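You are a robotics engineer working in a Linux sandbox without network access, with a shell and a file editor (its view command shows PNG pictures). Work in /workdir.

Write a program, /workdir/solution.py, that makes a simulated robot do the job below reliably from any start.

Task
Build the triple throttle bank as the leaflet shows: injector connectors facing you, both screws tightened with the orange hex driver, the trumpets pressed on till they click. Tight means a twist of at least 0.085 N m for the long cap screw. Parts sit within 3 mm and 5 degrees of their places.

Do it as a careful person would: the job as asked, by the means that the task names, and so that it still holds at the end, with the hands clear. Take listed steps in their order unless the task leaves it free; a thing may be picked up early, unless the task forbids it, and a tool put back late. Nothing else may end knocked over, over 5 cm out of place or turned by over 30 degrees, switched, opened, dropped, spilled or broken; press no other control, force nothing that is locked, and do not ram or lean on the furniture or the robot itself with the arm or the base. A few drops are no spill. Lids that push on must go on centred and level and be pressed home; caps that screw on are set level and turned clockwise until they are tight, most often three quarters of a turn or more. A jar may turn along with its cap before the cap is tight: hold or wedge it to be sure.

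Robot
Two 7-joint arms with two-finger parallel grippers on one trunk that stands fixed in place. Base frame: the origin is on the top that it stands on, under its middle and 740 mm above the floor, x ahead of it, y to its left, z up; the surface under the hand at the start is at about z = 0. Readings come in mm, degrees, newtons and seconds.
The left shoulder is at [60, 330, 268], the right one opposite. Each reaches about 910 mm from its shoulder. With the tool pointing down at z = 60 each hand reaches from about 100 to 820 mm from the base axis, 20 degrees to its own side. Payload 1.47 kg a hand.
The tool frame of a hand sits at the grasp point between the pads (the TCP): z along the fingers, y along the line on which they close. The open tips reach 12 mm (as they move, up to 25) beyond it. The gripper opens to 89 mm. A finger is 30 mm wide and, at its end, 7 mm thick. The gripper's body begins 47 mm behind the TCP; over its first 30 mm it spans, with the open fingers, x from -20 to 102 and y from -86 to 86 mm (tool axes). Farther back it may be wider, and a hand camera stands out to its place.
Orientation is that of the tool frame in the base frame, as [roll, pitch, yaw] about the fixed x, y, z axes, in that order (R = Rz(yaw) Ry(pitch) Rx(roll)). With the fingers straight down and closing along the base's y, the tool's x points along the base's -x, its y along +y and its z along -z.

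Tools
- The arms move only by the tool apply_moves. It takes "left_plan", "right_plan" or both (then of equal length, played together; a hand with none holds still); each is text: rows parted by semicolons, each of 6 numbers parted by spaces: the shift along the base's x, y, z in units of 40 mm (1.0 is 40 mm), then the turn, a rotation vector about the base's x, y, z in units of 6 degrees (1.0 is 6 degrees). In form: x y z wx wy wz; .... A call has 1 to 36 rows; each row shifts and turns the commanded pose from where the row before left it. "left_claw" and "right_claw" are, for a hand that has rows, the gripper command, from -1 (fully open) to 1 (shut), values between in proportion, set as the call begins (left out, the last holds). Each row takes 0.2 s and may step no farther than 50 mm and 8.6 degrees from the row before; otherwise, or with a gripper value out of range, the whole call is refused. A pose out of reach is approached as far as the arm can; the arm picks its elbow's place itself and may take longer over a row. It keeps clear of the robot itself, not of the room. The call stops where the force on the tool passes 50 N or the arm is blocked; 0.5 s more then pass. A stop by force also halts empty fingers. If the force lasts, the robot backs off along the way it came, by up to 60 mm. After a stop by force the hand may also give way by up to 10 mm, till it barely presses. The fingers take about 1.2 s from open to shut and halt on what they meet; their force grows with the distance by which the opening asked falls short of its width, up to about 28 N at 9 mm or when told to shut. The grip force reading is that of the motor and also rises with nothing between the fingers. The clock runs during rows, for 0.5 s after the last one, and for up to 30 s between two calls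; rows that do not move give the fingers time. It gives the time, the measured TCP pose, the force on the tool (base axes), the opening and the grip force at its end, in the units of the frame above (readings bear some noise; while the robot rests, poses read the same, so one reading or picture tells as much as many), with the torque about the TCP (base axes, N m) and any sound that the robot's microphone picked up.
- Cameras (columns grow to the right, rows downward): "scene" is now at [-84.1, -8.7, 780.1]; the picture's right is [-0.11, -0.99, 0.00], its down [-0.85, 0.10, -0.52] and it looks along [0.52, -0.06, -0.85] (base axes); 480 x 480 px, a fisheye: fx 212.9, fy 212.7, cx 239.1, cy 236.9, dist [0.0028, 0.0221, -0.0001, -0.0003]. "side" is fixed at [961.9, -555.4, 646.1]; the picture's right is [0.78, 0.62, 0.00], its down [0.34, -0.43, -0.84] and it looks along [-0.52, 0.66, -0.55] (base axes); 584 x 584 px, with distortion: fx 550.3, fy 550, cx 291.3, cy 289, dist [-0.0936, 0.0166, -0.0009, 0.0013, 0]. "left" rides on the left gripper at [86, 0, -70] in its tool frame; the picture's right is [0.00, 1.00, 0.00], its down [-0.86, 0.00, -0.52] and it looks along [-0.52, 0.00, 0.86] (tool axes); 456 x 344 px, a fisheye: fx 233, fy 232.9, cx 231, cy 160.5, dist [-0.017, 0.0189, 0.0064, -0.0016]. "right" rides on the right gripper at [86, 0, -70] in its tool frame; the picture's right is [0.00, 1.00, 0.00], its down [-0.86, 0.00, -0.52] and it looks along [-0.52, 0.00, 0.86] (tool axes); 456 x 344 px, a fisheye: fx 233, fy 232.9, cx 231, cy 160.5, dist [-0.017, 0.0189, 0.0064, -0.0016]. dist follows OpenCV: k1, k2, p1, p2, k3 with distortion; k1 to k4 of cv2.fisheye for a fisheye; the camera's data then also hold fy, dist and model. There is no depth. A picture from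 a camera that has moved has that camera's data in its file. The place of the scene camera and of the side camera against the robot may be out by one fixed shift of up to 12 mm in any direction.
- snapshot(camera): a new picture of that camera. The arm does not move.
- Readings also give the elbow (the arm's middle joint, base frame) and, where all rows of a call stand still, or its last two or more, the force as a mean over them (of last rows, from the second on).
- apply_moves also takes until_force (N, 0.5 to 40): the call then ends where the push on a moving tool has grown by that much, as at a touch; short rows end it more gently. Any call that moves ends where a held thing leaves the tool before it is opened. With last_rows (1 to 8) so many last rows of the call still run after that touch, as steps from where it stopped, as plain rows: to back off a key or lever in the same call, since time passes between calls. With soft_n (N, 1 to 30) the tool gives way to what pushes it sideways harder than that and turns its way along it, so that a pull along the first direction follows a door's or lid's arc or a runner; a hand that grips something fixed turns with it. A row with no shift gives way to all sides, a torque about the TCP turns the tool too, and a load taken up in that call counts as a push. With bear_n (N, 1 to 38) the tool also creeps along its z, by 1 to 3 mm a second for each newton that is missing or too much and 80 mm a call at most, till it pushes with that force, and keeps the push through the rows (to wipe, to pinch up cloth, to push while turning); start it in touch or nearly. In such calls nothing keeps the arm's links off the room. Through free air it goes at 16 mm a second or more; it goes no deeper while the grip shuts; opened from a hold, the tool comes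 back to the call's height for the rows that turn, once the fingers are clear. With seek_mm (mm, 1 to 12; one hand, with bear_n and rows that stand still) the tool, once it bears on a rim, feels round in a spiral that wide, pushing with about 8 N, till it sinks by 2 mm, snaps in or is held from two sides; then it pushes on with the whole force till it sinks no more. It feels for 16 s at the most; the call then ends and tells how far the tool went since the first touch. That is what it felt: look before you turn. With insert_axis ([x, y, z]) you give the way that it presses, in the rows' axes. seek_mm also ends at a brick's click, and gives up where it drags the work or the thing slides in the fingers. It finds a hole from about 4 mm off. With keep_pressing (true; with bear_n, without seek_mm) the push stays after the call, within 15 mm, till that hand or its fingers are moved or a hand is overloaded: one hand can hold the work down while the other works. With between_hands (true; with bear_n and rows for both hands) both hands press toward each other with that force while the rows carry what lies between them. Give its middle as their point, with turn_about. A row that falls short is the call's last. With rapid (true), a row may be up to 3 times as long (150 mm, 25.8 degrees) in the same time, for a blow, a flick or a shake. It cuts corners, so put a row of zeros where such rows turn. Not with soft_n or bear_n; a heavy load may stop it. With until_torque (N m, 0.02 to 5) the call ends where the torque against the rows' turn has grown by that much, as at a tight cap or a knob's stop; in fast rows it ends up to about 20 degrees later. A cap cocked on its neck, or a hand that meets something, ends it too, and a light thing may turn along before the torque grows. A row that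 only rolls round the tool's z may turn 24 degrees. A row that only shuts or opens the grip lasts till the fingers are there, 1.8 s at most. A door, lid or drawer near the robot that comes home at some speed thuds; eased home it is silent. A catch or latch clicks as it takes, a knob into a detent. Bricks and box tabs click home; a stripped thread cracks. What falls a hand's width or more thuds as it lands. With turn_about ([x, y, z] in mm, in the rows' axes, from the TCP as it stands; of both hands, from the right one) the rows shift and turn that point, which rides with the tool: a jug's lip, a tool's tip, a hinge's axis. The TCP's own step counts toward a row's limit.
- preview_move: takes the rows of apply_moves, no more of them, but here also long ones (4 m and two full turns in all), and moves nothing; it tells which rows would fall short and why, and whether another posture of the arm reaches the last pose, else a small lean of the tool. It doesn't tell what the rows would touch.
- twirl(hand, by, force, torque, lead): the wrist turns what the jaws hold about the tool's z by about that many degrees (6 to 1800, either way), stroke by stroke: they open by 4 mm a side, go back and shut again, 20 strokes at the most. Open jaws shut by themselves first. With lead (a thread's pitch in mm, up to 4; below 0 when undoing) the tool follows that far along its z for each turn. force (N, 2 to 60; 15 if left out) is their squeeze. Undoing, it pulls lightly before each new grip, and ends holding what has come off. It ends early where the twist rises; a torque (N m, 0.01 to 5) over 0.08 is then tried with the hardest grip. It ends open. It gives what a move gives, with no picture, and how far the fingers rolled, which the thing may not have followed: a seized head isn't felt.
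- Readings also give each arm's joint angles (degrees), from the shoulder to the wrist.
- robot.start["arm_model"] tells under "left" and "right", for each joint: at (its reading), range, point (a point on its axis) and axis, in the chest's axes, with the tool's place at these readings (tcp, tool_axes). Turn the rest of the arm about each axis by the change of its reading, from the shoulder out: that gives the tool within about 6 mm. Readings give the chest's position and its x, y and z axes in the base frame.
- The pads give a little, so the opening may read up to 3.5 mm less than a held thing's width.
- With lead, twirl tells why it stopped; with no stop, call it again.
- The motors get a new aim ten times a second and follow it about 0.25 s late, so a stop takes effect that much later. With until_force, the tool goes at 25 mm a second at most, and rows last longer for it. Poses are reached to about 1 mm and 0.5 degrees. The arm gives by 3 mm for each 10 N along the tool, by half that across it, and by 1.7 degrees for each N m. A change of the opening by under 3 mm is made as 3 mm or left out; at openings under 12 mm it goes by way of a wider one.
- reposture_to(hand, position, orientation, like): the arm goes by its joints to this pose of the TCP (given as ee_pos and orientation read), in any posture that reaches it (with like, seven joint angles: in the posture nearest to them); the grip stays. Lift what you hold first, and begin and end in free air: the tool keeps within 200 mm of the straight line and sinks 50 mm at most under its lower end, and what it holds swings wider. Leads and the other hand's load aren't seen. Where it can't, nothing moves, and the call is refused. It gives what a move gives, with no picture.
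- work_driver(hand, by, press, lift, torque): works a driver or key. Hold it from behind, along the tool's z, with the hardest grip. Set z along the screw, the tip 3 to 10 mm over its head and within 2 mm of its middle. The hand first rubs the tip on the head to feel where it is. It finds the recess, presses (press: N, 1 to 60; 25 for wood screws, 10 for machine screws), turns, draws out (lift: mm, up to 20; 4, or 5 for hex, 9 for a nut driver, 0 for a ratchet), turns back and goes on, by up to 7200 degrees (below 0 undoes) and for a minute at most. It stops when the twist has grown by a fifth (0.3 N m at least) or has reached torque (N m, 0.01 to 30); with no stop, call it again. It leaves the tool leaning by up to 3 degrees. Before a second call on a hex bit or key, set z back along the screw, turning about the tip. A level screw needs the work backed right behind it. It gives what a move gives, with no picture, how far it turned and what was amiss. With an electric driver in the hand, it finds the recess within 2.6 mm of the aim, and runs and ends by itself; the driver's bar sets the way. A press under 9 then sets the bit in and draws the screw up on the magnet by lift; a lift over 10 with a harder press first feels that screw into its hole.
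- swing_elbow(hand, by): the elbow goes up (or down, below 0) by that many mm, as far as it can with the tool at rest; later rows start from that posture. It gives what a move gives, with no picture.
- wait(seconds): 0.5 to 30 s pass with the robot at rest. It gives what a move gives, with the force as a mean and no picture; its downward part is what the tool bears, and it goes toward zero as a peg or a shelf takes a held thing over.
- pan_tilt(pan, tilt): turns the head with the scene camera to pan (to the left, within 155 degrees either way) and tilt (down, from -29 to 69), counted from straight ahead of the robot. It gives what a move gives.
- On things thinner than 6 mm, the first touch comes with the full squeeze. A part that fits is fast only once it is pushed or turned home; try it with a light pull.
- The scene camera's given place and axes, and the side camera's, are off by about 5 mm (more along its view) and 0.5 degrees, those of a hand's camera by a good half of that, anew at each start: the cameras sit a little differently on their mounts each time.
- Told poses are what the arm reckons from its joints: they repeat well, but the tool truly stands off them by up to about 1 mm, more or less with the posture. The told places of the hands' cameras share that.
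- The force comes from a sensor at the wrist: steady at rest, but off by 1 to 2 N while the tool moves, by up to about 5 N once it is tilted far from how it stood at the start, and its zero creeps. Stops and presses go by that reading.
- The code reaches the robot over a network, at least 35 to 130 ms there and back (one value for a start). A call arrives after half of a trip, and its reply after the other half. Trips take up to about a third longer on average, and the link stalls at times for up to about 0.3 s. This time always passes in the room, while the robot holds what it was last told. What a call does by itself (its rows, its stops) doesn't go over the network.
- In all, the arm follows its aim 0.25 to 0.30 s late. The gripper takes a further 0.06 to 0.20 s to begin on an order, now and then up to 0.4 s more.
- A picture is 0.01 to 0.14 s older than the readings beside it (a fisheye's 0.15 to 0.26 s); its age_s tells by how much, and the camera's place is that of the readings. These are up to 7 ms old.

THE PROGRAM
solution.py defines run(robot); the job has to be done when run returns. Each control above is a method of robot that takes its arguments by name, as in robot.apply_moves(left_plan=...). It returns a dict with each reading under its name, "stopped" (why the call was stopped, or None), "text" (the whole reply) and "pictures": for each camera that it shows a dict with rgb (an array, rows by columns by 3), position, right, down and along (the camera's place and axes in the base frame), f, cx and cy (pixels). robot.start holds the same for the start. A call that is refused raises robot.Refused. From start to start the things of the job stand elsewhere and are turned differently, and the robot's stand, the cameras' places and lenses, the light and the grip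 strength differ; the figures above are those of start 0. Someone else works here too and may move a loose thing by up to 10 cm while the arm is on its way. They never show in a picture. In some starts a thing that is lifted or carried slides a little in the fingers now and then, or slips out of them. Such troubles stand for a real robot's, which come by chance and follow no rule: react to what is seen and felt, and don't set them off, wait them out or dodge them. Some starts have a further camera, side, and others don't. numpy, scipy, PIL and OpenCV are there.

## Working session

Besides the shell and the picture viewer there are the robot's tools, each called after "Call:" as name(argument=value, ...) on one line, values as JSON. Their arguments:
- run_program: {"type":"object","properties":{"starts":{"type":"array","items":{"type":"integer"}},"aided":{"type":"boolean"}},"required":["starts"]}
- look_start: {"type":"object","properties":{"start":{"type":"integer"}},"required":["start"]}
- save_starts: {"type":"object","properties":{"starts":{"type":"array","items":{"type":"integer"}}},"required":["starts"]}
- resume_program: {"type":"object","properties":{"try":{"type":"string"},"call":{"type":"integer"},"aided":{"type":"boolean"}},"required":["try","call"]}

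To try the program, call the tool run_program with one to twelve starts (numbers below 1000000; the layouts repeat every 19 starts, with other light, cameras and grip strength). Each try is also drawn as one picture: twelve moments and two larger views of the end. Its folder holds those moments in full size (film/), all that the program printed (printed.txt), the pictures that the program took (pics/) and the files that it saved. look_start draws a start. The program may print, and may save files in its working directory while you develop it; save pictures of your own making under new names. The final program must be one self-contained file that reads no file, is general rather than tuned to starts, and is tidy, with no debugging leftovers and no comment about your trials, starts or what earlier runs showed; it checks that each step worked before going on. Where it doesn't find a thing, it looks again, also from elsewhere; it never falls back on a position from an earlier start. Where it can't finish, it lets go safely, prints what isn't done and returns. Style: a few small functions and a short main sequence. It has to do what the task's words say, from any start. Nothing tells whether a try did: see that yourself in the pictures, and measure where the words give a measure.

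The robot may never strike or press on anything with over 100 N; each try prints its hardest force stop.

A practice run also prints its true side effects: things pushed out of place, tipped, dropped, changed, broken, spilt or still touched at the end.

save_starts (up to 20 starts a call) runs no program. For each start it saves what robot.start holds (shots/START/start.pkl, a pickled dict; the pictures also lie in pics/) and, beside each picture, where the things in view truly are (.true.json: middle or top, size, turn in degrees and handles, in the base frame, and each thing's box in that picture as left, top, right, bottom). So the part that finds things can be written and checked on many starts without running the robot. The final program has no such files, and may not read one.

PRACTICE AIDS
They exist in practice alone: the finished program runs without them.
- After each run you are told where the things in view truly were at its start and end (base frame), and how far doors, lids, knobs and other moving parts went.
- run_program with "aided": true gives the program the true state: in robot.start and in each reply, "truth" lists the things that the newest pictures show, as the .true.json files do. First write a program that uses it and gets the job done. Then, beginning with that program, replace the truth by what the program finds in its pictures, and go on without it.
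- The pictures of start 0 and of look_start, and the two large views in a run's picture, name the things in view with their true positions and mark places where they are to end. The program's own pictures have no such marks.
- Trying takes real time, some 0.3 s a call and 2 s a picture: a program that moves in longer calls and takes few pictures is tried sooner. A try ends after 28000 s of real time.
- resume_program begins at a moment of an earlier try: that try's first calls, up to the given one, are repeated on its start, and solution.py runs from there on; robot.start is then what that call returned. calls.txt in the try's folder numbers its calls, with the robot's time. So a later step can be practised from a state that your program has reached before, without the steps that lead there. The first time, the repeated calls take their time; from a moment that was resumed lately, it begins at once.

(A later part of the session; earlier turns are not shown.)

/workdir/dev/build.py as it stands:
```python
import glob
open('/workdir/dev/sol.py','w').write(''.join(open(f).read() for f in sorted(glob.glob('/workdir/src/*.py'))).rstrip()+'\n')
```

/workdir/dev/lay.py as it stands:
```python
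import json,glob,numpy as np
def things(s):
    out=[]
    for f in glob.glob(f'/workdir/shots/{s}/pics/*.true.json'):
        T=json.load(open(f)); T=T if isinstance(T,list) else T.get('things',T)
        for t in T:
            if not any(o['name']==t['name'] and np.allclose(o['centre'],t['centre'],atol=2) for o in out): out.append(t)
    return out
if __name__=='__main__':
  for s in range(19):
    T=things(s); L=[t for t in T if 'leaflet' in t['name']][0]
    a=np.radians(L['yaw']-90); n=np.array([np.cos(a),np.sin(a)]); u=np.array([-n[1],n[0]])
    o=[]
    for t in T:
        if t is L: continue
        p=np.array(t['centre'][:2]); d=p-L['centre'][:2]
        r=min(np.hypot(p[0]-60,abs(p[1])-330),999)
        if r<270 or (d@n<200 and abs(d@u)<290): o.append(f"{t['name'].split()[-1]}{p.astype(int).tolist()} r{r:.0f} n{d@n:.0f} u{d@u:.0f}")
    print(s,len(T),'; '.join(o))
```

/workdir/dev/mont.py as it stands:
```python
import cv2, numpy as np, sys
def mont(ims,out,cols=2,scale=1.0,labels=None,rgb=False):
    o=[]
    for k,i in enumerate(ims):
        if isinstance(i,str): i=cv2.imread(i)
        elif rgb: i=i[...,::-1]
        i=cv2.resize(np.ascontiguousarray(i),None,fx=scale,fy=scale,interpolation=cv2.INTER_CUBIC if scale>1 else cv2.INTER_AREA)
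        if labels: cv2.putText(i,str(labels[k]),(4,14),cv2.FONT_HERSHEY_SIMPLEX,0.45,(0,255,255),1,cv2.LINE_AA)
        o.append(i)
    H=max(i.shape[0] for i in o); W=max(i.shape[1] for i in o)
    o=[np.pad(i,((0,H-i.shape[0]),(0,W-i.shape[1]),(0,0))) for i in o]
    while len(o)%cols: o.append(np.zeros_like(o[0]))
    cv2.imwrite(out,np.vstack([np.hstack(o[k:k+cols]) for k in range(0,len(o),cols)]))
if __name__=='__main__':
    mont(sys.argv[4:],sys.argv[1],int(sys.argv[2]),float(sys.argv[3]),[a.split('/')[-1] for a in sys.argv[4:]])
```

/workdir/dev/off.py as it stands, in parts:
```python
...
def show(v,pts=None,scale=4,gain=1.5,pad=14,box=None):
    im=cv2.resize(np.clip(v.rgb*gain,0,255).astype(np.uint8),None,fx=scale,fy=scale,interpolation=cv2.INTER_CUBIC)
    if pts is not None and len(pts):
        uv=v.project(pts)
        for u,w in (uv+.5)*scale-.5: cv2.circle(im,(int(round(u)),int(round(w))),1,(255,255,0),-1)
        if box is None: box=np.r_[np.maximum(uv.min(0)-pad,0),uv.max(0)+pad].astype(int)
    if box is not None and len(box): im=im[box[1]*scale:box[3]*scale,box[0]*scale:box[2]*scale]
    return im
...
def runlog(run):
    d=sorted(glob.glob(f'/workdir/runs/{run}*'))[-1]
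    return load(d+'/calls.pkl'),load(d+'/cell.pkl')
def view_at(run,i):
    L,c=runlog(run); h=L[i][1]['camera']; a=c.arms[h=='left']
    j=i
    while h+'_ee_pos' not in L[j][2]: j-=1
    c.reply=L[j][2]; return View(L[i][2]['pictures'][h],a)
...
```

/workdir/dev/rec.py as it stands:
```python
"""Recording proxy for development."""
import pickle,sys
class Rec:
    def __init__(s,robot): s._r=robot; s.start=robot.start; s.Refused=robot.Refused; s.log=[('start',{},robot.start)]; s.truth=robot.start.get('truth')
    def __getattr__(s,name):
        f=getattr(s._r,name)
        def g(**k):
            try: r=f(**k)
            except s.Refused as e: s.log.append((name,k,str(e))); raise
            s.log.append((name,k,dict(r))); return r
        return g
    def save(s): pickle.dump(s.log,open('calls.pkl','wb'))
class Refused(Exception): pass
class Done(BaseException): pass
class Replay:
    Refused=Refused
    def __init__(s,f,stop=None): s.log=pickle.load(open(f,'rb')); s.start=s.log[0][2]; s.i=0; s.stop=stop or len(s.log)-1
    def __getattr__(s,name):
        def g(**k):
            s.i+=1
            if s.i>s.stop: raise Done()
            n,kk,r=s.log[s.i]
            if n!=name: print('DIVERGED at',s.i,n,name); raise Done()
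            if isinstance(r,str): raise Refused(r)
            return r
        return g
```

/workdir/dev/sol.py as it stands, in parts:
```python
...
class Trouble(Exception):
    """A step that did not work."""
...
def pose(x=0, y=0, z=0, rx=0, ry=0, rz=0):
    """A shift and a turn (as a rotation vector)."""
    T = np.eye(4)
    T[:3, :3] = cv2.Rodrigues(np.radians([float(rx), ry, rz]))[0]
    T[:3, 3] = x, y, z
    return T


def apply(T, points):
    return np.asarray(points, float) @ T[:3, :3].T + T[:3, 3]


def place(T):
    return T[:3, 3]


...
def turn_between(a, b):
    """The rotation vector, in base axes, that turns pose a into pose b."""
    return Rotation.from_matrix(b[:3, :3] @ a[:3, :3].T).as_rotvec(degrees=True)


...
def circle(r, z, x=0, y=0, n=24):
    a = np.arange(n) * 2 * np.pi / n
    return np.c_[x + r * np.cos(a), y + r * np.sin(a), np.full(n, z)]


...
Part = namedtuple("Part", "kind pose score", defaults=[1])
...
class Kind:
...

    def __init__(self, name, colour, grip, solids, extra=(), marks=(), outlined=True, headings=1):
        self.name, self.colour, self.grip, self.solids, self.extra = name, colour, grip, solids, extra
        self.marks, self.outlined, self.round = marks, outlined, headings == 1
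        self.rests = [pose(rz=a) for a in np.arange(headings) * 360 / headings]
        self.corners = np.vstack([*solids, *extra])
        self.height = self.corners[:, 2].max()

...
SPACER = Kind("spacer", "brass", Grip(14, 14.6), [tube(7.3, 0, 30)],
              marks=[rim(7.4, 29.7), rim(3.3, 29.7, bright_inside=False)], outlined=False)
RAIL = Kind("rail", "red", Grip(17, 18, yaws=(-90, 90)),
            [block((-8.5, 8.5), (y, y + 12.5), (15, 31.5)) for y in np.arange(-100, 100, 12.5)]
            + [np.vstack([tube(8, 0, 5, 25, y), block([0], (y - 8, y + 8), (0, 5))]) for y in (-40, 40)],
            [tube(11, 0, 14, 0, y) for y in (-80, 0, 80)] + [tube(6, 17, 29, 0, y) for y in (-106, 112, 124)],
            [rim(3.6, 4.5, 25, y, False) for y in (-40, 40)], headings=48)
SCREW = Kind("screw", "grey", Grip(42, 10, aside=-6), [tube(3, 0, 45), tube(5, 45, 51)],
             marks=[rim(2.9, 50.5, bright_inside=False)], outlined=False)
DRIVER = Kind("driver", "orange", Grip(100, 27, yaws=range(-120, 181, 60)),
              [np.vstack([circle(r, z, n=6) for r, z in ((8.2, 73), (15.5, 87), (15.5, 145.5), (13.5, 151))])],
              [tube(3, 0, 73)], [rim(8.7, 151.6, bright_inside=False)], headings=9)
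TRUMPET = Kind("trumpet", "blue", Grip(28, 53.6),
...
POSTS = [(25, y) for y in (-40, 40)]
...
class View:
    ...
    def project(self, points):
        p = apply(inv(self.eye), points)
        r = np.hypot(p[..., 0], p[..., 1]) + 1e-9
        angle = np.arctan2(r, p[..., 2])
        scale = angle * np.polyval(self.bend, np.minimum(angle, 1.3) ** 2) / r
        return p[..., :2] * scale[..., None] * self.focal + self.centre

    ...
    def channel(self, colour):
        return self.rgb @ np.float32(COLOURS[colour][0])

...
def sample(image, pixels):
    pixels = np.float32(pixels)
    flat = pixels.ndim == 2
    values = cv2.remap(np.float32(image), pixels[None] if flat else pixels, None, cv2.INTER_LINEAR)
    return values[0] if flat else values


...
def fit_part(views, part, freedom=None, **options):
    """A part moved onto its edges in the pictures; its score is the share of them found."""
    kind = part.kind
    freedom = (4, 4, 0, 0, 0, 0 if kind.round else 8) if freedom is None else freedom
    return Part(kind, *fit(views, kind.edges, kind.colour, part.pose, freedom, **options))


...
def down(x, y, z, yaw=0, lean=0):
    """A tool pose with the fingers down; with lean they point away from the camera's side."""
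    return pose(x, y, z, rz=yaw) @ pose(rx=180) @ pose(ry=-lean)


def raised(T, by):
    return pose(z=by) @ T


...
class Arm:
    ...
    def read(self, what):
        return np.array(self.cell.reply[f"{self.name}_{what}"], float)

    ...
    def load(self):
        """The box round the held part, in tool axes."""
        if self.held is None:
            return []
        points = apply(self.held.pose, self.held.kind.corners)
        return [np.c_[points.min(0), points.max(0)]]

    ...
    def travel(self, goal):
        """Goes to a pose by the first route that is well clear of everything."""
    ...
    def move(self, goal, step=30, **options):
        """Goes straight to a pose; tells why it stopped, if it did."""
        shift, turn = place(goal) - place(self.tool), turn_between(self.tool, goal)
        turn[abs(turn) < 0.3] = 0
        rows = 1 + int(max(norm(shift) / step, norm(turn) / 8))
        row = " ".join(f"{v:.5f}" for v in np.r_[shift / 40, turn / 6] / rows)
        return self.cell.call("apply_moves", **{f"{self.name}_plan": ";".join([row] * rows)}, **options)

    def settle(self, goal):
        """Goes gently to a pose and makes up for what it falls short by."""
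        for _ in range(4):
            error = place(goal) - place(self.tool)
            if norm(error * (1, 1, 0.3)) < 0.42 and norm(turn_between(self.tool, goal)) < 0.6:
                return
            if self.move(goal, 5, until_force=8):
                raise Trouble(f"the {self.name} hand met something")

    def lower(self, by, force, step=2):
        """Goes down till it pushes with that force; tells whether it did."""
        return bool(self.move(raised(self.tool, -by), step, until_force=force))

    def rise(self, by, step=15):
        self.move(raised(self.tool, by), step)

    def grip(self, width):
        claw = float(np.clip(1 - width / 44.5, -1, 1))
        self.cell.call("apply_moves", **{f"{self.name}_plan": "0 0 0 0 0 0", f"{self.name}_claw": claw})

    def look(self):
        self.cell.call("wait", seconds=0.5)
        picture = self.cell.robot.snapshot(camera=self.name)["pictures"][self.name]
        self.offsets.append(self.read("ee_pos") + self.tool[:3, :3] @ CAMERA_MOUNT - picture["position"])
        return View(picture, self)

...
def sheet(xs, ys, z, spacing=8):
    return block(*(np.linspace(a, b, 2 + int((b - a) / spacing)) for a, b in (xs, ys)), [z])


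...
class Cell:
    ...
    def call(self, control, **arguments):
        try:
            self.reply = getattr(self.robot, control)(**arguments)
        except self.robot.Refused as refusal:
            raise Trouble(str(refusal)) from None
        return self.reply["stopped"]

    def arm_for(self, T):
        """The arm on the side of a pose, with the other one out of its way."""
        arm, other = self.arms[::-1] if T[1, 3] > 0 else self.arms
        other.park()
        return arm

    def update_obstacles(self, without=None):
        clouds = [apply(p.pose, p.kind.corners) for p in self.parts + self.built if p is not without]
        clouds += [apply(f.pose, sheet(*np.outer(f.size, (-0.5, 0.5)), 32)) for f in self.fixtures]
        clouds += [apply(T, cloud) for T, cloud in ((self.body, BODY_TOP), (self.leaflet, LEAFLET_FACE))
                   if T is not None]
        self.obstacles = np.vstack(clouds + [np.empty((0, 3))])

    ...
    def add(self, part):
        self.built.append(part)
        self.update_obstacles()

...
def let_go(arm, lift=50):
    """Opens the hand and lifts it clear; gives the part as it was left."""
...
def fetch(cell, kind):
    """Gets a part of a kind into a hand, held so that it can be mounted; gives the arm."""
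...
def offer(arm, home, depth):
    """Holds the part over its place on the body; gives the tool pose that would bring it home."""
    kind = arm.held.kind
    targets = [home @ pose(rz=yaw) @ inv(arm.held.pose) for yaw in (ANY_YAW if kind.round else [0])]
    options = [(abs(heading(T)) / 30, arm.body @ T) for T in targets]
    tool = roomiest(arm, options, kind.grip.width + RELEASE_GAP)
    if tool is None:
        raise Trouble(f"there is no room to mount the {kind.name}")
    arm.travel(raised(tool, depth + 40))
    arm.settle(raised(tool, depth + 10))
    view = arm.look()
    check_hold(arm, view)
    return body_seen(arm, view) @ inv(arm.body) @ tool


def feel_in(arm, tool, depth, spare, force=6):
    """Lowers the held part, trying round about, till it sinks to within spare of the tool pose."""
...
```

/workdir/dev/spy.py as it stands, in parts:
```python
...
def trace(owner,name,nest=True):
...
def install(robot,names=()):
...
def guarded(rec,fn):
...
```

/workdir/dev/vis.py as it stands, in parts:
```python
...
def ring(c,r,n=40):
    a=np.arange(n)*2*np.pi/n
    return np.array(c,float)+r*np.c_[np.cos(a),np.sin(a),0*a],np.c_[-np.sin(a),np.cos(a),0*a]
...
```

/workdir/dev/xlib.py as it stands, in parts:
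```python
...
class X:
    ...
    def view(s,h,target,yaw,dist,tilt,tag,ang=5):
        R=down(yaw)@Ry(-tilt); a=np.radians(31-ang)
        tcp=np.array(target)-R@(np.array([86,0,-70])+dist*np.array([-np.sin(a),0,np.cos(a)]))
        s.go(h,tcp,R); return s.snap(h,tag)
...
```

View /workdir/my/a.png

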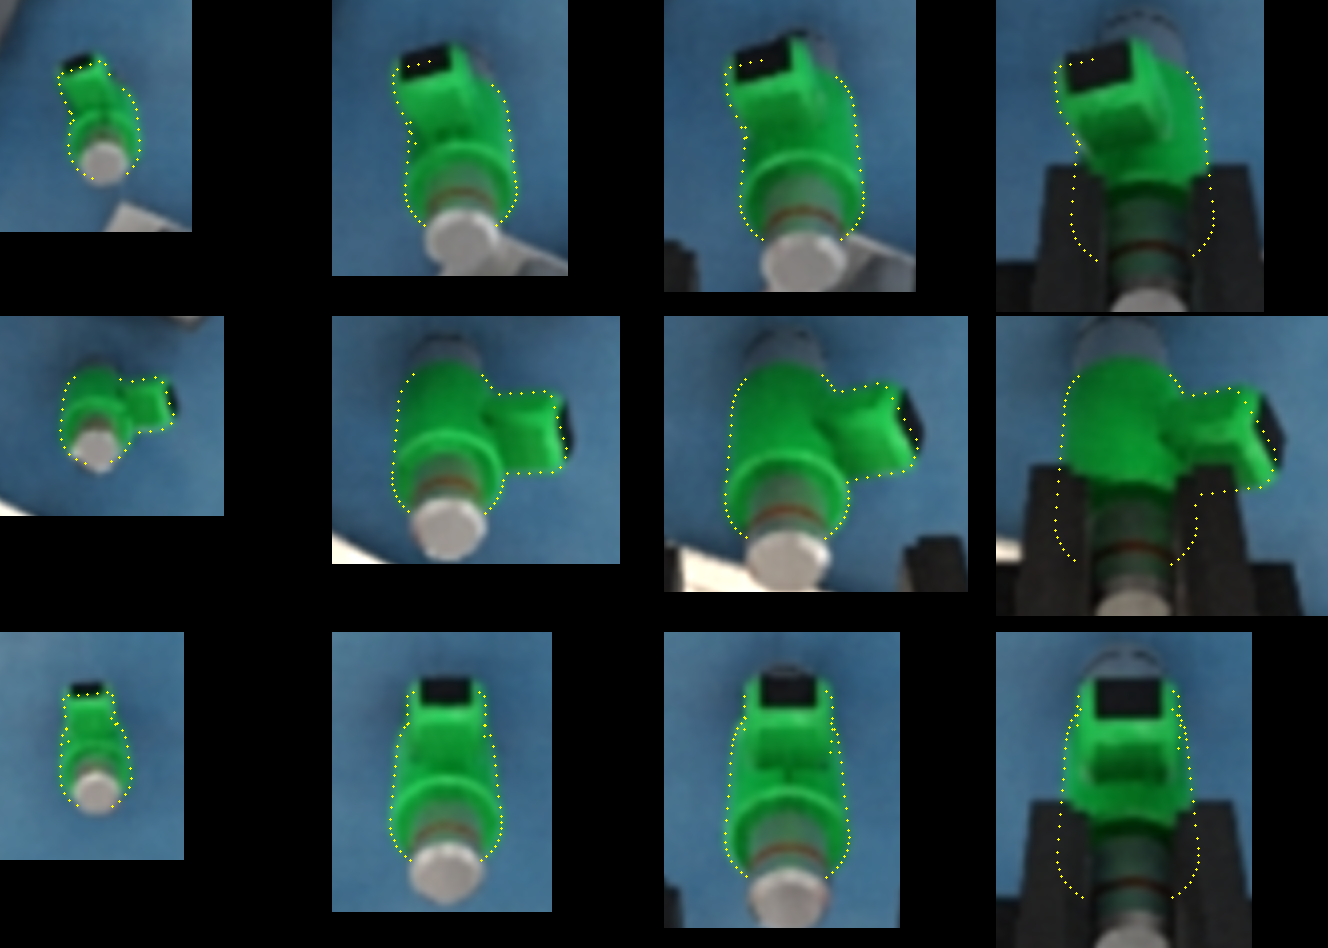

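```bash
cd /workdir && sed -n '/#31[89] /,$p' runs/016_start4/trace.txt | sed "s/{'until_force': \([0-9]*\)}/uf\1/; s/{'stopped.*/STOP/" | cut -c1-150 | head -50
```

```text
    #318 396s apply r [526.1 -317.5 48.4 h0.0] F [ 0.6 -0.3 -1. ] w 14.4  
    #319 397s apply r [525.8 -318.2 118.2 h0.0] F [ 0.1  0.  -0.8] w 14.4  
  < take True
< fetch right
> offer right [25.0 40.0 60.0 h0.0] 6
  #320 399s repos r [476.9 15.0 144.9 h0.2] F [ 0.4  0.1 -0.7] w 14.4  
  #321 401s apply r [476.2 13.5 114.3 h0.2] F [ 0.5  0.1 -0.6] w 14.4 uf8 
  #322 402s apply r [476.5 14.3 113.6 h0.2] F [ 0.5  0.2 -0.6] w 14.4 uf8 
  #324 look TRUE injector [458.0, -25.0, 69.0] y85.0 t0 TRUE spacer [476.0, 15.0, 91.0] y-35.0 t0
  = fit_part () spacer[475.4 13.7 75.5 h0.2] s0.89 -> spacer[474.9 13.6 76.0 h0.2 t2.0] s0.93
  = fit_body () [450.0 -26.2 0.0 h-0.0] -> ([450.2 -26.3 0.0 h-0.1] 0.62)
< offer [476.5 14.2 98.3 h-0.1]
> feel_in right [476.5 14.2 98.3 h-0.1] 6 2
  #325 404s apply r [475.4 14.8 106.8 h-0.4] F [ 0.4  0.4 -0.9] w 14.4 uf8 
  #326 405s apply r [476.6 13.3 106.9 h-0.4] F [ 0.2  0.2 -0.5] w 14.4 uf8 
  #327 406s apply r [476.6 14.4 106.6 h-0.3] F [ 0.3  0.1 -0.6] w 14.4 uf8 
  #328 408s apply r [476.8 14.6 103.1 h-0.3] F [ 0.  -0.2 -0.4] w 14.4 uf6 STOP
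  #329 409s apply r [476.7 14.3 107.2 h-0.3] F [ 0.4  0.2 -0.8] w 14.4  
  #330 410s apply r [477.5 14.5 107.1 h-0.3] F [ 0.3  0.1 -0.7] w 14.4 uf8 
  #331 412s apply r [477.8 14.9 104.2 h-0.3] F [ 0.1 -0.3  0.3] w 14.4 uf6 STOP
  #332 413s apply r [477.5 14.6 107.1 h-0.3] F [ 0.5  0.  -0.6] w 14.4  
  #333 414s apply r [476.4 14.8 106.6 h-0.3] F [ 0.6  0.  -0.5] w 14.4 uf8 
  #334 414s apply r [477.7 14.4 106.7 h-0.4] F [ 0.5  0.2 -0.9] w 14.4 uf8 
  #335 415s apply r [476.3 14.7 106.3 h-0.3] F [ 0.5 -0.2 -0.7] w 14.4 uf8 
  #336 416s apply r [476.4 15.8 107.2 h-0.3] F [ 0.5  0.  -0.6] w 14.4 uf8 
  #337 418s apply r [477.7 16.0 104.0 h-0.4 t0.3] F [ 0.2 -0.3  0.1] w 14.4 uf6 STOP
  #338 419s apply r [477.1 15.6 107.2 h-0.4] F [ 0.4  0.2 -0.7] w 14.4  
  #339 420s apply r [476.1 14.7 107.0 h-0.4 t0.3] F [ 0.3  0.1 -0.7] w 14.4 uf8 
  #340 422s apply r [476.2 14.8 103.1 h-0.4] F [ 0.  -0.4 -0.4] w 14.4 uf6 STOP
  #341 423s apply r [476.2 14.6 107.1 h-0.4] F [ 0.7  0.  -0.9] w 14.4  
  #342 424s apply r [475.4 14.9 106.7 h-0.4] F [ 0.4  0.  -1. ] w 14.4 uf8 
  #343 424s apply r [476.4 13.4 106.3 h-0.4] F [ 0.4  0.2 -0.6] w 14.4 uf8 
  #344 425s apply r [475.5 14.7 107.5 h-0.3 t0.3] F [ 0.5 -0.1 -0.7] w 14.4 uf8 
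  #345 426s apply r [475.2 13.8 106.1 h-0.4] F [ 0.5  0.1 -0.6] w 14.4 uf8 
  #346 428s apply r [475.6 13.7 98.3 h-0.3] F [-0.1 -0.5  2.4] w 14.4 uf6 
> let_go right
  #347 430s apply r [475.4 13.9 96.6 h-0.4] F [ 0.2  0.3 -0.4] w 23.7 {'right_claw': 0.46966292134831455} 
  #348 431s apply r [475.3 13.9 147.1 h-0.3] F [ 0.5  0.2 -0.4] w 23.7  
< let_go spacer[474.5 13.2 60.0 h-0.3] s0.89
```

```bash
cd /workdir && cat >> dev/spy.py <<'E'
def resumed(robot,run):
    import glob
    c=pickle.load(open(sorted(glob.glob(f'/workdir/runs/{run}*'))[-1]+'/cell.pkl','rb'))
    c.robot=robot; c.reply=robot.start
    K={k.name:k for k in vars(sol).values() if isinstance(k,sol.Kind)}
    fix=lambda p: p and p._replace(kind=K[p.kind.name])
    c.parts=[fix(p) for p in c.parts]; c.built=[fix(p) for p in c.built]
    for a in c.arms: a.held=fix(a.held)
    c.update_obstacles(); return c
E
python3 - <<'E'
s=open('/workdir/src/e_arm.py').read()
a=s.index('    def settle(');b=s.index('    def lower(')
s=s[:a]+'''    def settle(self, goal):
        """Goes gently to a pose and makes up for what it falls short by."""
        for share in (1, 0.7, 0.5, 0.4, 0.4):
            error = place(goal) - place(self.tool)
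            if norm(error * (1, 1, 0.3)) < 0.45 and norm(turn_between(self.tool, goal)) < 0.6:
                return
            if self.move(pose(*(share - 1) * error) @ goal, 5, until_force=8):
                raise Trouble(f"the {self.name} hand met something")

'''+s[b:]
open('/workdir/src/e_arm.py','w').write(s)
E
cat > solution.py <<'E'
import sys; sys.path.insert(0,'/workdir/dev')
import sol, spy
from sol import *
def job(robot):
    c=spy.resumed(robot,'016')
    arm = sol.fetch(c, RAIL)
    tool = sol.offer(arm, pose(0,0,90), 13)
    sol.feel_in(arm, tool, 13, 20)
    arm.look()
    for f in (10,15,20):
        arm.lower(25,f,1); arm.look(); robot.snapshot(camera='side')
def run(robot): spy.guarded(spy.install(robot),job)
E
python3 dev/build.py
cat > dev/tr.sh <<'E'
#!/bin/bash
# usage: tr.sh [run] pattern-from nlines
d=$(ls -d /workdir/runs/${1}* | tail -1); sed -n "/$2/,\$p" $d/trace.txt | head -${3:-80} | sed "s/{'until_force': \([0-9]*\)}/uf\1/; s/{'[a-z]*_claw': \(.\{3,4\}\)[0-9]*}/claw\1/; s/'stopped': .stopped in row [0-9]* ([a-z]* hand): the force on the tool changed by as much.*tool got./TOUCH/; s/ apply / /; s/^ *//" | cut -c1-${4:-190}
E
```

```text
(no output)
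```

Call:
resume_program(try="016_start4", call=348, aided=true)

```text
start 4: the program ran to its end; ended at 483 s after 45 calls; force stops 0; side effects: bank rail is still touched; picture: runs/017_start4/film.png
truly, at the start (base frame, mm): seat seal middle [599.0, -99.0, 6.0], turned 42.0 degrees; rail injector middle [447.0, -211.0, 34.0], turned 135.0 degrees; seat seal middle [575.0, -480.0, 6.0], turned 2.0 degrees; rail injector middle [333.0, -167.0, 34.0], turned 47.0 degrees; seat seal middle [566.0, -172.0, 6.0], turned -50.0 degrees; rail injector middle [476.0, -459.0, 34.0], turned 70.0 degrees; rail spacer middle [542.0, -32.0, 15.0], turned -157.0 degrees; rail spacer middle [526.0, -317.0, 15.0], turned -35.0 degrees; fuel rail middle [574.0, 114.0, 16.0], turned 88.0 degrees; long cap screw middle [490.0, 203.0, 30.0], turned 90.0 degrees; long cap screw middle [490.0, 247.0, 30.0], turned 90.0 degrees; intake trumpet middle [372.0, 252.0, 23.0], turned -99.0 degrees; intake trumpet middle [563.0, 434.0, 23.0], turned -134.0 degrees; intake trumpet middle [424.0, 331.0, 23.0], turned -167.0 degrees; triple bank leaflet middle [185.0, -23.0, 133.0], turned 88.0 degrees; large hex driver middle [570.0, 325.0, 80.0], turned 90.0 degrees
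truly, at the end (base frame, mm): seat seal middle [450.0, -105.0, 51.0], turned 26.0 degrees; rail injector middle [457.0, -106.0, 69.0], turned 90.0 degrees; seat seal middle [450.0, 55.0, 51.0], turned 0.0 degrees; rail injector middle [457.0, -26.0, 69.0], turned 87.0 degrees; seat seal middle [450.0, -25.0, 51.0], turned -80.0 degrees; rail injector middle [457.0, 54.0, 69.0], turned 90.0 degrees; rail spacer middle [475.0, -65.0, 75.0], turned 173.0 degrees; rail spacer middle [475.0, 15.0, 75.0], turned -36.0 degrees; fuel rail middle [462.0, -15.0, 106.0], turned 90.0 degrees; long cap screw middle [490.0, 203.0, 30.0], turned 90.0 degrees; long cap screw middle [490.0, 247.0, 30.0], turned 90.0 degrees; intake trumpet middle [372.0, 252.0, 23.0], turned -99.0 degrees; intake trumpet middle [563.0, 434.0, 23.0], turned -134.0 degrees; intake trumpet middle [424.0, 331.0, 23.0], turned -167.0 degrees; triple bank leaflet middle [185.0, -23.0, 133.0], turned 88.0 degrees; large hex driver middle [570.0, 325.0, 80.0], turned 90.0 degrees
```

```bash
cd /workdir && dev/tr.sh 017 fetch 80
```

```text
> fetch  rail
#1 433s repos r [419.7 -471.3 319.7 h-0.1 t0.4] F [ 0.3 -0.2 -0.4] w 23.7  
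> sight left rail[560.4 98.2 -0.0 h-1.0] s0.62
#2 435s repos l [560.5 97.6 185.3 h-91.1] F [-1.  -0.1  0.3] w 88.8  
#4 look TRUE rail [574.0, 114.0, 16.0] y88.0 t0
= fit_part () rail[561.1 104.5 -0.0 h-2.0] s0.68 -> rail[561.4 104.2 0.0 h-2.3] s0.95
< sight rail[561.4 104.2 0.0 h-2.3] s0.95
> close_in left rail[561.4 104.2 0.0 h-2.3] s0.95
#5 439s l [560.5 98.6 186.2 h-91.1] F [-0.5 -0.2  0. ] w 34.1 claw0.23 
#6 440s repos l [561.6 104.7 109.2 h-92.1] F [-0.6 -0.2  0. ] w 34.1  
#8 look TRUE rail [574.0, 114.0, 16.0] y88.0 t0
= fit_part () rail[561.4 104.2 0.0 h-2.3] s0.95 -> rail[561.3 104.1 0.0 h-2.3] s0.80
#9 444s l [561.7 103.9 66.0 h-92.1] F [-0.8 -0.4 -0.1] w 34.1 uf8 
#11 look TRUE rail [574.0, 114.0, 16.0] y88.0 t0
= fit_part () rail[561.3 104.1 0.0 h-2.3] s0.80 -> rail[561.1 104.2 0.0 h-2.1] s0.70
< close_in rail[561.1 104.2 0.0 h-2.1] s0.70
> take left rail[561.1 104.2 0.0 h-2.1] s0.70
#12 446s l [561.5 103.7 66.4 h-92.1] F [-0.6 -0.4  0.1] w 34.1 uf8 
#13 447s l [560.8 105.0 66.1 h-92.1] F [-0.6 -0.2  0.1] w 34.1 uf8 
#14 448s l [561.6 103.7 66.1 h-92.1] F [-0.6 -0.2 -0.1] w 34.1 uf8 
#15 448s l [560.4 104.1 66.2 h-92.1] F [-0.6 -0.3  0.1] w 34.1 uf8 
#16 449s l [560.6 104.1 66.3 h-92.1] F [-0.6 -0.4 -0.1] w 34.1 uf8 
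#17 451s l [561.8 104.2 41.8 h-92.1] F [-0.4 -0.4  0.2] w 34.1 uf8 
#18 452s l [561.8 104.3 42.0 h-92.1] F [-0.5 -0.3  0.2] w 34.1 uf8 
#19 453s l [560.6 104.3 42.4 h-92.1] F [-0.3 -0.2  0.1] w 34.1 uf8 
#20 454s l [560.8 104.3 42.4 h-92.1] F [-0.4 -0.2  0.2] w 34.1 uf8 
#21 455s l [560.7 104.3 42.4 h-92.1] F [-0.4 -0.5  0.3] w 17.9 claw1.0 
#23 look TRUE rail [573.0, 114.0, 16.0] y88.0 t0
= fit_part () rail[561.1 104.2 0.0 h-2.1] s0.70 -> rail[560.8 104.6 0.0 h-2.4] s0.68
#24 458s l [560.9 104.4 51.8 h-92.1] F [-0.5 -0.1 -1.4] w 17.9  
#25 460s l [561.5 104.7 121.7 h-92.1] F [-0.6 -0.1 -1.7] w 17.9  
< take True
< fetch left
> offer left [0.0 0.0 90.0 h0.0] 13
#26 462s repos l [450.2 -23.0 184.0 h-89.5] F [-0.3  0.  -1.5] w 17.9  
#27 464s l [450.1 -24.3 156.2 h-89.5] F [-0.5 -0.1 -1.7] w 17.9 uf8 
#29 look TRUE injector [458.0, -25.0, 69.0] y85.0 t0 TRUE seal [450.0, -25.0, 51.0] y-80.0 t0 TRUE rail [462.0, -14.0, 130.0] y90.0 t0
= fit_part () rail[450.1 -24.0 113.7 h0.2] s0.68 -> rail[450.2 -25.4 117.7 h0.2 t1.4] s0.77
= fit_body () [450.0 -23.7 -0.0 h0.1] -> ([450.0 -23.9 -0.0 h0.1] 0.94)
< offer [449.9 -24.2 132.4 h-89.6]
> feel_in left [449.9 -24.2 132.4 h-89.6] 13 20
#30 467s l [449.8 -24.5 147.5 h-89.5] F [-0.5  0.  -1.2] w 17.9 uf8 
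#31 470s l [450.3 -24.5 132.5 h-89.5] F [-0.6  0.3 -0.3] w 17.9 uf6 
#33 look TRUE injector [457.0, -26.0, 69.0] y86.0 t1 TRUE seal [450.0, -25.0, 51.0] y-80.0 t0 TRUE rail [462.0, -14.0, 106.0] y90.0 t0
#34 473s l [450.4 -24.5 132.5 h-89.5] F [-1.1  0.6  1.2] w 17.9 uf10 {TOUCH}
#36 look TRUE injector [457.0, -26.0, 69.0] y86.0 t2 TRUE seal [450.0, -25.0, 51.0] y-80.0 t0 TRUE rail [462.0, -14.0, 106.0] y90.0 t0
#38 477s l [450.2 -24.5 132.3 h-89.6] F [-1.   0.4  0.6] w 17.9 uf15 {TOUCH}
#40 look TRUE injector [457.0, -26.0, 69.0] y87.0 t1 TRUE seal [450.0, -25.0, 51.0] y-80.0 t0 TRUE rail [462.0, -14.0, 106.0] y90.0 t0
#42 482s l [450.3 -24.7 132.1 h-89.7] F [-0.8  0.2  0.6] w 17.9 uf20 {TOUCH}
#44 look TRUE injector [457.0, -26.0, 69.0] y87.0 t2 TRUE seal [450.0, -25.0, 51.0] y-80.0 t0 TRUE rail [462.0, -15.0, 106.0] y90.0 t1
```

```bash
cd /workdir && cat > dev/t14.py <<'E'
from off import *
L,c=runlog('017')
ims=[show(view_at('017',i),None,2,1.3) for i in (23,29)]
s=L[45][2]['pictures']['side']['rgb']; ims.append(cv2.resize(s[190:420,130:430],None,fx=3,fy=3,interpolation=cv2.INTER_CUBIC))
mont(ims,'/workdir/my/a.png',3,0.6,rgb=True)
E
python3 dev/t14.py
```

```text
(no output)
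```

View /workdir/my/a.png

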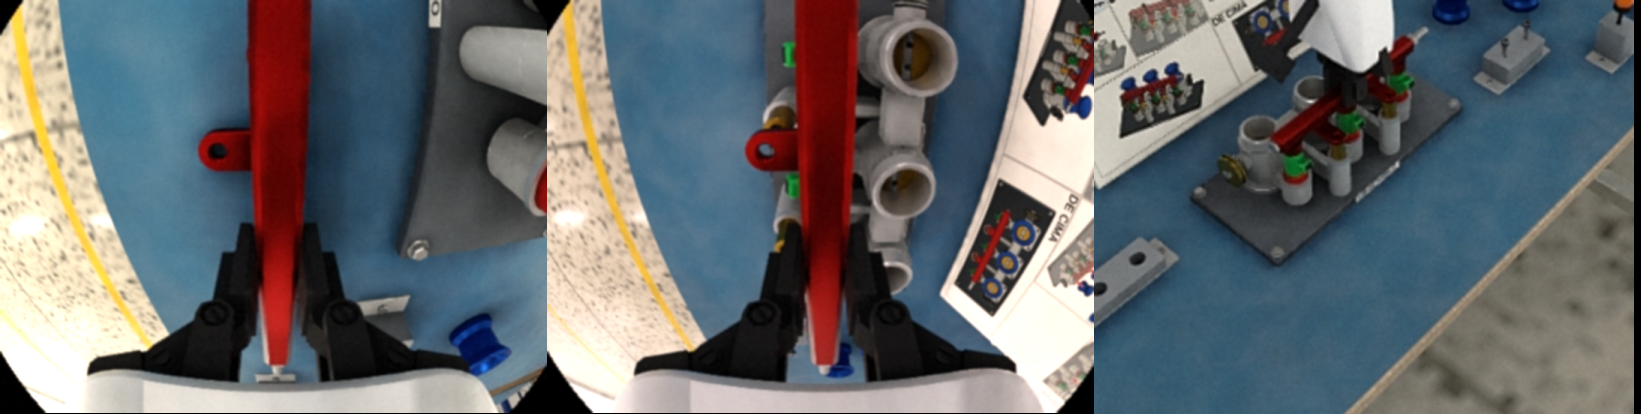

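```bash
cd /workdir && cat >> src/d_search.py <<'E'
def find_screws(views, spots):
    """The screws among the spots: from every side a head shows a dark recess in a bright ring."""
    def shade(view, r):
        return sample(view.channel("grey"), view.project(spots[:, None] + circle(r, 0, n=8))).mean(1) + 9

    contrast, screws = np.min([np.log(shade(view, 4) / shade(view, 1.2)) for view in views], 0), []
    while contrast.max() > 0.2:
        head = spots[contrast.argmax()]
        print(head, contrast.max())
        contrast[norm(spots - head, axis=1) < 12] = 0
        screws.append(fit_part(views, Part(SCREW, pose(*head) @ pose(z=-SCREW.height)), (1, 1, 0, 0, 0, 0), reach=3))
    print(contrast.max())
    return [screw for screw in screws if screw.score > 0.4]


E
cat > solution.py <<'E'
import sys; sys.path.insert(0,'/workdir/dev')
import sol, spy
from sol import *
def job(robot):
    c=spy.resumed(robot,'017')
    arm=c.arms[1]
    c.add(sol.let_go(arm))
    f=[f for f in c.fixtures if 80<max(f.size)<140][0]
    arm=c.arm_for(f.pose); arm.grip(89)
    V=[]
    for yaw in (-60,0,60):
        arm.travel(down(*place(f.pose)[:2],105,yaw)); V.append(arm.look())
    S=sol.find_screws(V,apply(f.pose,sheet(*np.outer(f.size,(-.5,.5)),55,0.8)))
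    c.parts+=S; c.update_obstacles()
    for at in POSTS:
        arm = sol.fetch(c, SCREW)
        tool = sol.offer(arm, pose(*at,59), 36)
        sol.feel_in(arm, tool, 36, 4, 5)
        arm.look()
        c.add(sol.let_go(arm)); arm.look()
def run(robot): spy.guarded(spy.install(robot),job)
E
python3 dev/build.py
```

```text
(no output)
```

Call:
resume_program(try="017_start4", call=393, aided=true)

```text
start 4: the program ran to its end; ended at 588 s after 86 calls; force stops 0; side effects: none; picture: runs/018_start4/film.png
truly, at the start (base frame, mm): seat seal middle [599.0, -99.0, 6.0], turned 42.0 degrees; rail injector middle [447.0, -211.0, 34.0], turned 135.0 degrees; seat seal middle [575.0, -480.0, 6.0], turned 2.0 degrees; rail injector middle [333.0, -167.0, 34.0], turned 47.0 degrees; seat seal middle [566.0, -172.0, 6.0], turned -50.0 degrees; rail injector middle [476.0, -459.0, 34.0], turned 70.0 degrees; rail spacer middle [542.0, -32.0, 15.0], turned -157.0 degrees; rail spacer middle [526.0, -317.0, 15.0], turned -35.0 degrees; fuel rail middle [574.0, 114.0, 16.0], turned 88.0 degrees; long cap screw middle [490.0, 203.0, 30.0], turned 90.0 degrees; long cap screw middle [490.0, 247.0, 30.0], turned 90.0 degrees; intake trumpet middle [372.0, 252.0, 23.0], turned -99.0 degrees; intake trumpet middle [563.0, 434.0, 23.0], turned -134.0 degrees; intake trumpet middle [424.0, 331.0, 23.0], turned -167.0 degrees; triple bank leaflet middle [185.0, -23.0, 133.0], turned 88.0 degrees; large hex driver middle [570.0, 325.0, 80.0], turned 90.0 degrees
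truly, at the end (base frame, mm): seat seal middle [450.0, -105.0, 51.0], turned 26.0 degrees; rail injector middle [457.0, -105.0, 69.0], turned 89.0 degrees; seat seal middle [450.0, 55.0, 51.0], turned 0.0 degrees; rail injector middle [457.0, -25.0, 69.0], turned 88.0 degrees; seat seal middle [450.0, -25.0, 51.0], turned -80.0 degrees; rail injector middle [457.0, 55.0, 69.0], turned 90.0 degrees; rail spacer middle [475.0, -65.0, 75.0], turned 173.0 degrees; rail spacer middle [475.0, 15.0, 75.0], turned -35.0 degrees; fuel rail middle [461.0, -13.0, 106.0], turned 90.0 degrees; long cap screw middle [475.0, -65.0, 82.0], turned 104.0 degrees; long cap screw middle [475.0, 15.0, 82.0], turned 90.0 degrees; intake trumpet middle [372.0, 252.0, 23.0], turned -99.0 degrees; intake trumpet middle [563.0, 434.0, 23.0], turned -134.0 degrees; intake trumpet middle [424.0, 331.0, 23.0], turned -167.0 degrees; triple bank leaflet middle [185.0, -23.0, 133.0], turned 88.0 degrees; large hex driver middle [570.0, 325.0, 80.0], turned 90.0 degrees
[490.  204.2  55. ] 0.848167
[490.  247.8  55. ] 0.74773526
0.019573398
```

```bash
cd /workdir && tail -2 runs/017_start4/calls.txt | cut -c1-200; dev/tr.sh 018 let_go 120 | sed 's/TRUE \(injector\|seal\|rail\) [^T]*//g'
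```

```text
392 482.7 s snapshot
393 482.9 s snapshot
> let_go left
#1 484s l [450.2 -24.6 132.1 h-89.7] F [-0.6  0.  -0.1] w 27.6 claw0.39 
#2 486s l [449.6 -25.1 181.7 h-89.7] F [-0.5  0.1  0.2] w 27.6  
< let_go rail[450.4 -24.3 89.5 h0.0] s0.68
#3 488s l [449.7 -25.1 181.4 h-89.7] F [-0.5  0.2  0.2] w 88.8 claw-1.0 
#4 490s repos l [487.8 226.0 150.1 h-60.1] F [-0.3  0.4  0.4] w 88.8  
#5 492s repos l [488.4 226.5 104.9 h-60.0] F [-0.4  0.3  0.4] w 88.8  
#7 look TRUE screw [490.0, 203.0, 30.0] y90.0 t0 TRUE screw [490.0, 247.0, 30.0] y90.0 t0
#8 495s repos l [488.3 226.5 104.6 h0.0] F [-0.6  0.1  0.5] w 88.8  
#10 look TRUE screw [490.0, 203.0, 30.0] y90.0 t0 TRUE screw [490.0, 247.0, 30.0] y90.0 t0
#11 498s repos l [488.2 226.7 104.3 h60.0] F [-0.6  0.   0.3] w 88.8  
#13 look TRUE screw [490.0, 203.0, 30.0] y90.0 t0 TRUE screw [490.0, 247.0, 30.0] y90.0 t0
= fit_part (  ) screw[490.0 204.2 4.0 h0.0] s1.00 -> screw[490.0 204.2 4.0 h-0.0] s0.88
= fit_part (  ) screw[490.0 247.8 4.0 h0.0] s1.00 -> screw[489.6 248.3 4.0 h-0.0] s0.85
> fetch  screw
> sight left screw[490.0 204.2 4.0 h-0.0] s0.88
#14 502s repos l [496.0 203.3 205.4 h-14.9] F [-0.5  0.1  0.5] w 88.8  
#16 look TRUE screw [490.0, 203.0, 30.0] y90.0 t0 TRUE screw [490.0, 247.0, 30.0] y90.0 t0
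< sight screw[490.0 204.2 4.0 h-0.0] s0.88
> close_in left screw[490.0 204.2 4.0 h-0.0] s0.88
#17 505s l [496.1 203.6 205.1 h-15.2] F [-0.7  0.2  0.4] w 26.0 claw0.41 
#18 506s repos l [495.9 203.5 108.9 h-15.1] F [-0.5  0.1  0.2] w 26.0  
#20 look TRUE screw [490.0, 203.0, 30.0] y90.0 t0 TRUE screw [490.0, 247.0, 30.0] y90.0 t0
= fit_part () screw[490.0 204.2 4.0 h-0.0] s0.88 -> screw[490.1 204.4 4.0 h-0.0] s0.88
#21 509s l [495.3 203.0 89.7 h-15.1] F [-0.8  0.   0.5] w 26.0 uf8 
#22 510s l [496.4 202.8 89.9 h-15.1] F [-0.7 -0.1  0.5] w 26.0 uf8 
#23 511s l [496.3 202.9 89.8 h-15.1] F [-0.7  0.   0.4] w 26.0 uf8 
#24 512s l [496.2 201.8 90.1 h-15.2] F [-0.6  0.   0.6] w 26.0 uf8 
#25 513s l [495.4 203.2 89.4 h-15.1] F [-0.5 -0.1  0.3] w 26.0 uf8 
#27 look TRUE screw [490.0, 203.0, 30.0] y90.0 t0 TRUE screw [490.0, 247.0, 30.0] y90.0 t0
= fit_part () screw[490.1 204.4 4.0 h-0.0] s0.88 -> screw[488.9 204.3 4.0 h-0.0] s1.00
< close_in screw[488.9 204.3 4.0 h-0.0] s1.00
> take left screw[488.9 204.3 4.0 h-0.0] s1.00
#28 515s l [495.5 201.9 89.8 h-15.2] F [-0.5 -0.2  0.4] w 26.0 uf8 
#29 516s l [494.3 202.5 89.4 h-15.1] F [-0.6  0.   0.4] w 26.0 uf8 
#30 517s l [494.5 203.4 89.6 h-15.1] F [-0.7 -0.1  0.4] w 26.0 uf8 
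#31 518s l [494.5 203.3 89.6 h-15.1] F [-0.6  0.   0.3] w 26.0 uf8 
#32 518s l [495.1 202.0 89.6 h-15.2] F [-0.6  0.2  0.3] w 26.0 uf8 
#33 520s l [494.5 202.8 71.1 h-15.1] F [-0.5  0.3  0.3] w 26.0 uf8 
#34 521s l [494.5 202.8 71.0 h-15.1] F [-0.7  0.3  0.3] w 9.6 claw1.0 
#36 look TRUE screw [490.0, 203.0, 30.0] y90.0 t0 TRUE screw [490.0, 247.0, 30.0] y90.0 t0
= fit_part () screw[488.9 204.3 4.0 h-0.0] s1.00 -> screw[488.6 203.8 4.0 h-0.0] s0.77
#37 524s l [494.2 203.0 80.9 h-15.1] F [-0.6  0.4  0.3] w 9.6  
#38 526s l [494.1 203.1 150.8 h-15.2] F [-0.6  0.2  0.1] w 9.6  
< take True
< fetch left
> offer left [25.0 -40.0 59.0 h0.0] 36
#39 528s repos l [481.3 -62.1 201.7 h0.0] F [-0.7  0.2  0. ] w 9.6  
#40 529s l [481.3 -63.0 171.7 h0.0] F [-0.7  0.7  0.4] w 9.6 uf8 
#42 look TRUE spacer [475.0, -65.0, 75.0] y174.0 t0 TRUE screw [476.0, -65.0, 131.0] y105.0 t1
= fit_part () screw[475.5 -63.8 105.1 h15.1] s0.77 -> screw[475.6 -63.3 105.4 h15.1] s0.69
= fit_body () [450.0 -23.7 -0.0 h0.1] -> ([450.1 -23.5 0.0 h0.1] 0.72)
< offer [481.0 -62.8 126.0 h0.0]
> feel_in left [481.0 -62.8 126.0 h0.0] 36 4 5
#43 532s l [480.9 -62.9 163.7 h0.0] F [-0.5  0.5  0.3] w 9.6 uf8 
#44 538s l [480.6 -63.6 123.9 h0.0] F [-0.8  0.1  0.7] w 9.6 uf5 
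#46 look TRUE spacer [475.0, -65.0, 75.0] y173.0 t0 TRUE screw [475.0, -65.0, 82.0] y104.0 t0
> let_go left
#47 540s l [480.6 -63.6 123.8 h0.0] F [-0.8  0.3  0.3] w 18.9 claw0.57 
#48 542s l [481.1 -63.1 173.4 h0.0 t0.3] F [-0.4  0.3  0.1] w 18.9  
< let_go screw[474.8 -64.3 56.9 h15.1] s0.77
#50 look TRUE spacer [475.0, -65.0, 75.0] y173.0 t0 TRUE screw [475.0, -65.0, 82.0] y104.0 t0
> fetch  screw
> sight left screw[489.6 248.3 4.0 h-0.0] s0.85
#51 546s repos l [496.2 247.3 205.5 h-0.1] F [-0.6  0.2  0.3] w 18.9  
#53 look TRUE screw [490.0, 247.0, 30.0] y90.0 t0
< sight screw[489.6 248.3 4.0 h-0.0] s0.85
> close_in left screw[489.6 248.3 4.0 h-0.0] s0.85
#54 549s l [495.6 248.7 205.6 h-0.1] F [-0.8  0.1  0.3] w 25.6 claw0.41 
#55 550s repos l [496.0 248.9 109.7 h-0.1] F [-0.5  0.4  0.2] w 25.6  
#57 look TRUE screw [490.0, 247.0, 30.0] y90.0 t0
= fit_part () screw[489.6 248.3 4.0 h-0.0] s0.85 -> screw[489.4 247.9 4.0 h-0.0] s1.00
#58 553s l [495.1 247.7 89.5 h-0.1] F [-0.9  0.5  0.6] w 25.6 uf8 
#60 look TRUE screw [490.0, 247.0, 30.0] y90.0 t0
= fit_part () screw[489.4 247.9 4.0 h-0.0] s1.00 -> screw[488.8 247.9 4.0 h-0.0] s1.00
< close_in screw[488.8 247.9 4.0 h-0.0] s1.00
> take left screw[488.8 247.9 4.0 h-0.0] s1.00
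#61 556s l [495.1 248.4 71.2 h-0.1] F [-0.3  0.3  0.3] w 25.6 uf8 
#62 557s l [494.7 248.5 71.1 h-0.1] F [-0.5  0.4  0.3] w 25.6 uf8 
#63 558s l [494.5 247.2 71.2 h-0.1] F [-0.5  0.2  0.4] w 25.6 uf8 
#64 558s l [494.9 248.1 70.1 h-0.1] F [-0.5  0.1  0.4] w 25.6 uf8 
#65 560s l [494.5 247.5 69.9 h-0.1] F [-0.6  0.6  0.5] w 9.6 claw1.0 
#67 look TRUE screw [490.0, 247.0, 30.0] y90.0 t1
= fit_part () screw[488.8 247.9 4.0 h-0.0] s1.00 -> screw[488.4 247.5 4.0 h-0.0] s0.58
#68 562s l [494.7 247.6 80.3 h-0.1] F [-0.6 -0.8 -0.3] w 9.6  
#69 564s l [494.7 247.9 150.7 h-0.1] F [-0.3  0.3  0.1] w 9.6  
< take True
< fetch left
> offer left [25.0 40.0 59.0 h0.0] 36
#70 566s repos l [481.1 17.8 199.9 h0.0] F [-0.5  0.4  0.3] w 9.6  
#71 569s l [481.7 15.0 172.6 h0.1] F [-0.3  0.5  0.2] w 9.6 uf8 
#72 570s l [480.3 15.4 170.6 h0.1] F [-0.5  0.2  0. ] w 9.6 uf8 
#73 571s l [481.7 16.7 170.4 h0.1] F [-0.3  0.4  0.2] w 9.6 uf8 
#74 572s l [480.2 15.7 171.4 h0.1] F [-0.3  0.2  0.1] w 9.6 uf8 
#75 573s l [481.5 16.5 171.3 h0.1] F [-0.5  0.2  0.2] w 9.6 uf8 
#77 look TRUE spacer [475.0, 15.0, 75.0] y-36.0 t0 TRUE screw [476.0, 16.0, 131.0] y90.0 t1
= fit_part () screw[475.3 16.4 105.4 h0.2] s0.58 -> screw[475.0 16.6 105.8 h0.2 t0.7] s0.77
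= fit_body () [450.0 -23.7 -0.0 h0.1] -> ([450.1 -23.9 0.0 h0.2] 0.70)
< offer [481.0 16.2 124.9 h0.1]
> feel_in left [481.0 16.2 124.9 h0.1] 36 4 5
#78 575s l [480.4 15.7 163.0 h0.1] F [-0.4  0.2  0.2] w 9.6 uf8 
#79 576s l [480.7 16.0 162.8 h0.1] F [-0.4  0.4  0.1] w 9.6 uf8 
#80 582s l [480.3 16.1 122.1 h0.0] F [-2.3  0.   0.3] w 9.6 uf5 {TOUCH}
#82 look TRUE spacer [475.0, 15.0, 75.0] y-35.0 t0 TRUE screw [475.0, 15.0, 82.0] y90.0 t0
> let_go left
#83 585s l [481.1 16.6 122.5 h0.1] F [-0.5  0.4  0.1] w 19.2 claw0.57 
#84 587s l [480.9 16.5 172.2 h0.1] F [-0.4  0.5 -0.1] w 19.2  
< let_go screw[474.1 16.3 56.1 h0.2] s0.58
#86 look TRUE spacer [475.0, 15.0, 75.0] y-35.0 t0 TRUE screw [475.0, 15.0, 82.0] y90.0 t0
```

```bash
cd /workdir && python3 - <<'E'
s=open('src/b_things.py').read()
s=s.replace('outlined=True, headings=1):','outlined=True, headings=1, foot=0):').replace('[pose(rz=a) for a in np.arange(headings)','[pose(z=foot, rz=a) for a in np.arange(headings)').replace('headings=9)','headings=9, foot=4)').replace('outlined=False)\nDRIVER','outlined=False, foot=4)\nDRIVER')
open('src/b_things.py','w').write(s)
E
cat > solution.py <<'E'
import sys; sys.path.insert(0,'/workdir/dev')
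import sol, spy
from sol import *
def job(robot):
    c=spy.resumed(robot,'018')
    arm = sol.fetch(c, DRIVER)
    for at in POSTS:
        tool = sol.offer(arm, pose(*at,107.5), 0)
        arm.settle(raised(tool,5))
        for i in range(3):
            c.call('work_driver',hand=arm.name,by=3600,press=10,lift=5,torque=0.13)
            spy.P(c.reply['text'][:700]); arm.look()
            break
        arm.rise(40)
def run(robot): spy.guarded(spy.install(robot),job)
E
python3 dev/build.py; sed -i 's/for yaw in (ANY_YAW if kind.round else \[0\])/for yaw in (ANY_YAW if kind.round or kind is DRIVER else [0])/' src/g_handling.py; python3 dev/build.py; tail -1 runs/018_start4/calls.txt
```

```text
479 588.1 s snapshot
```

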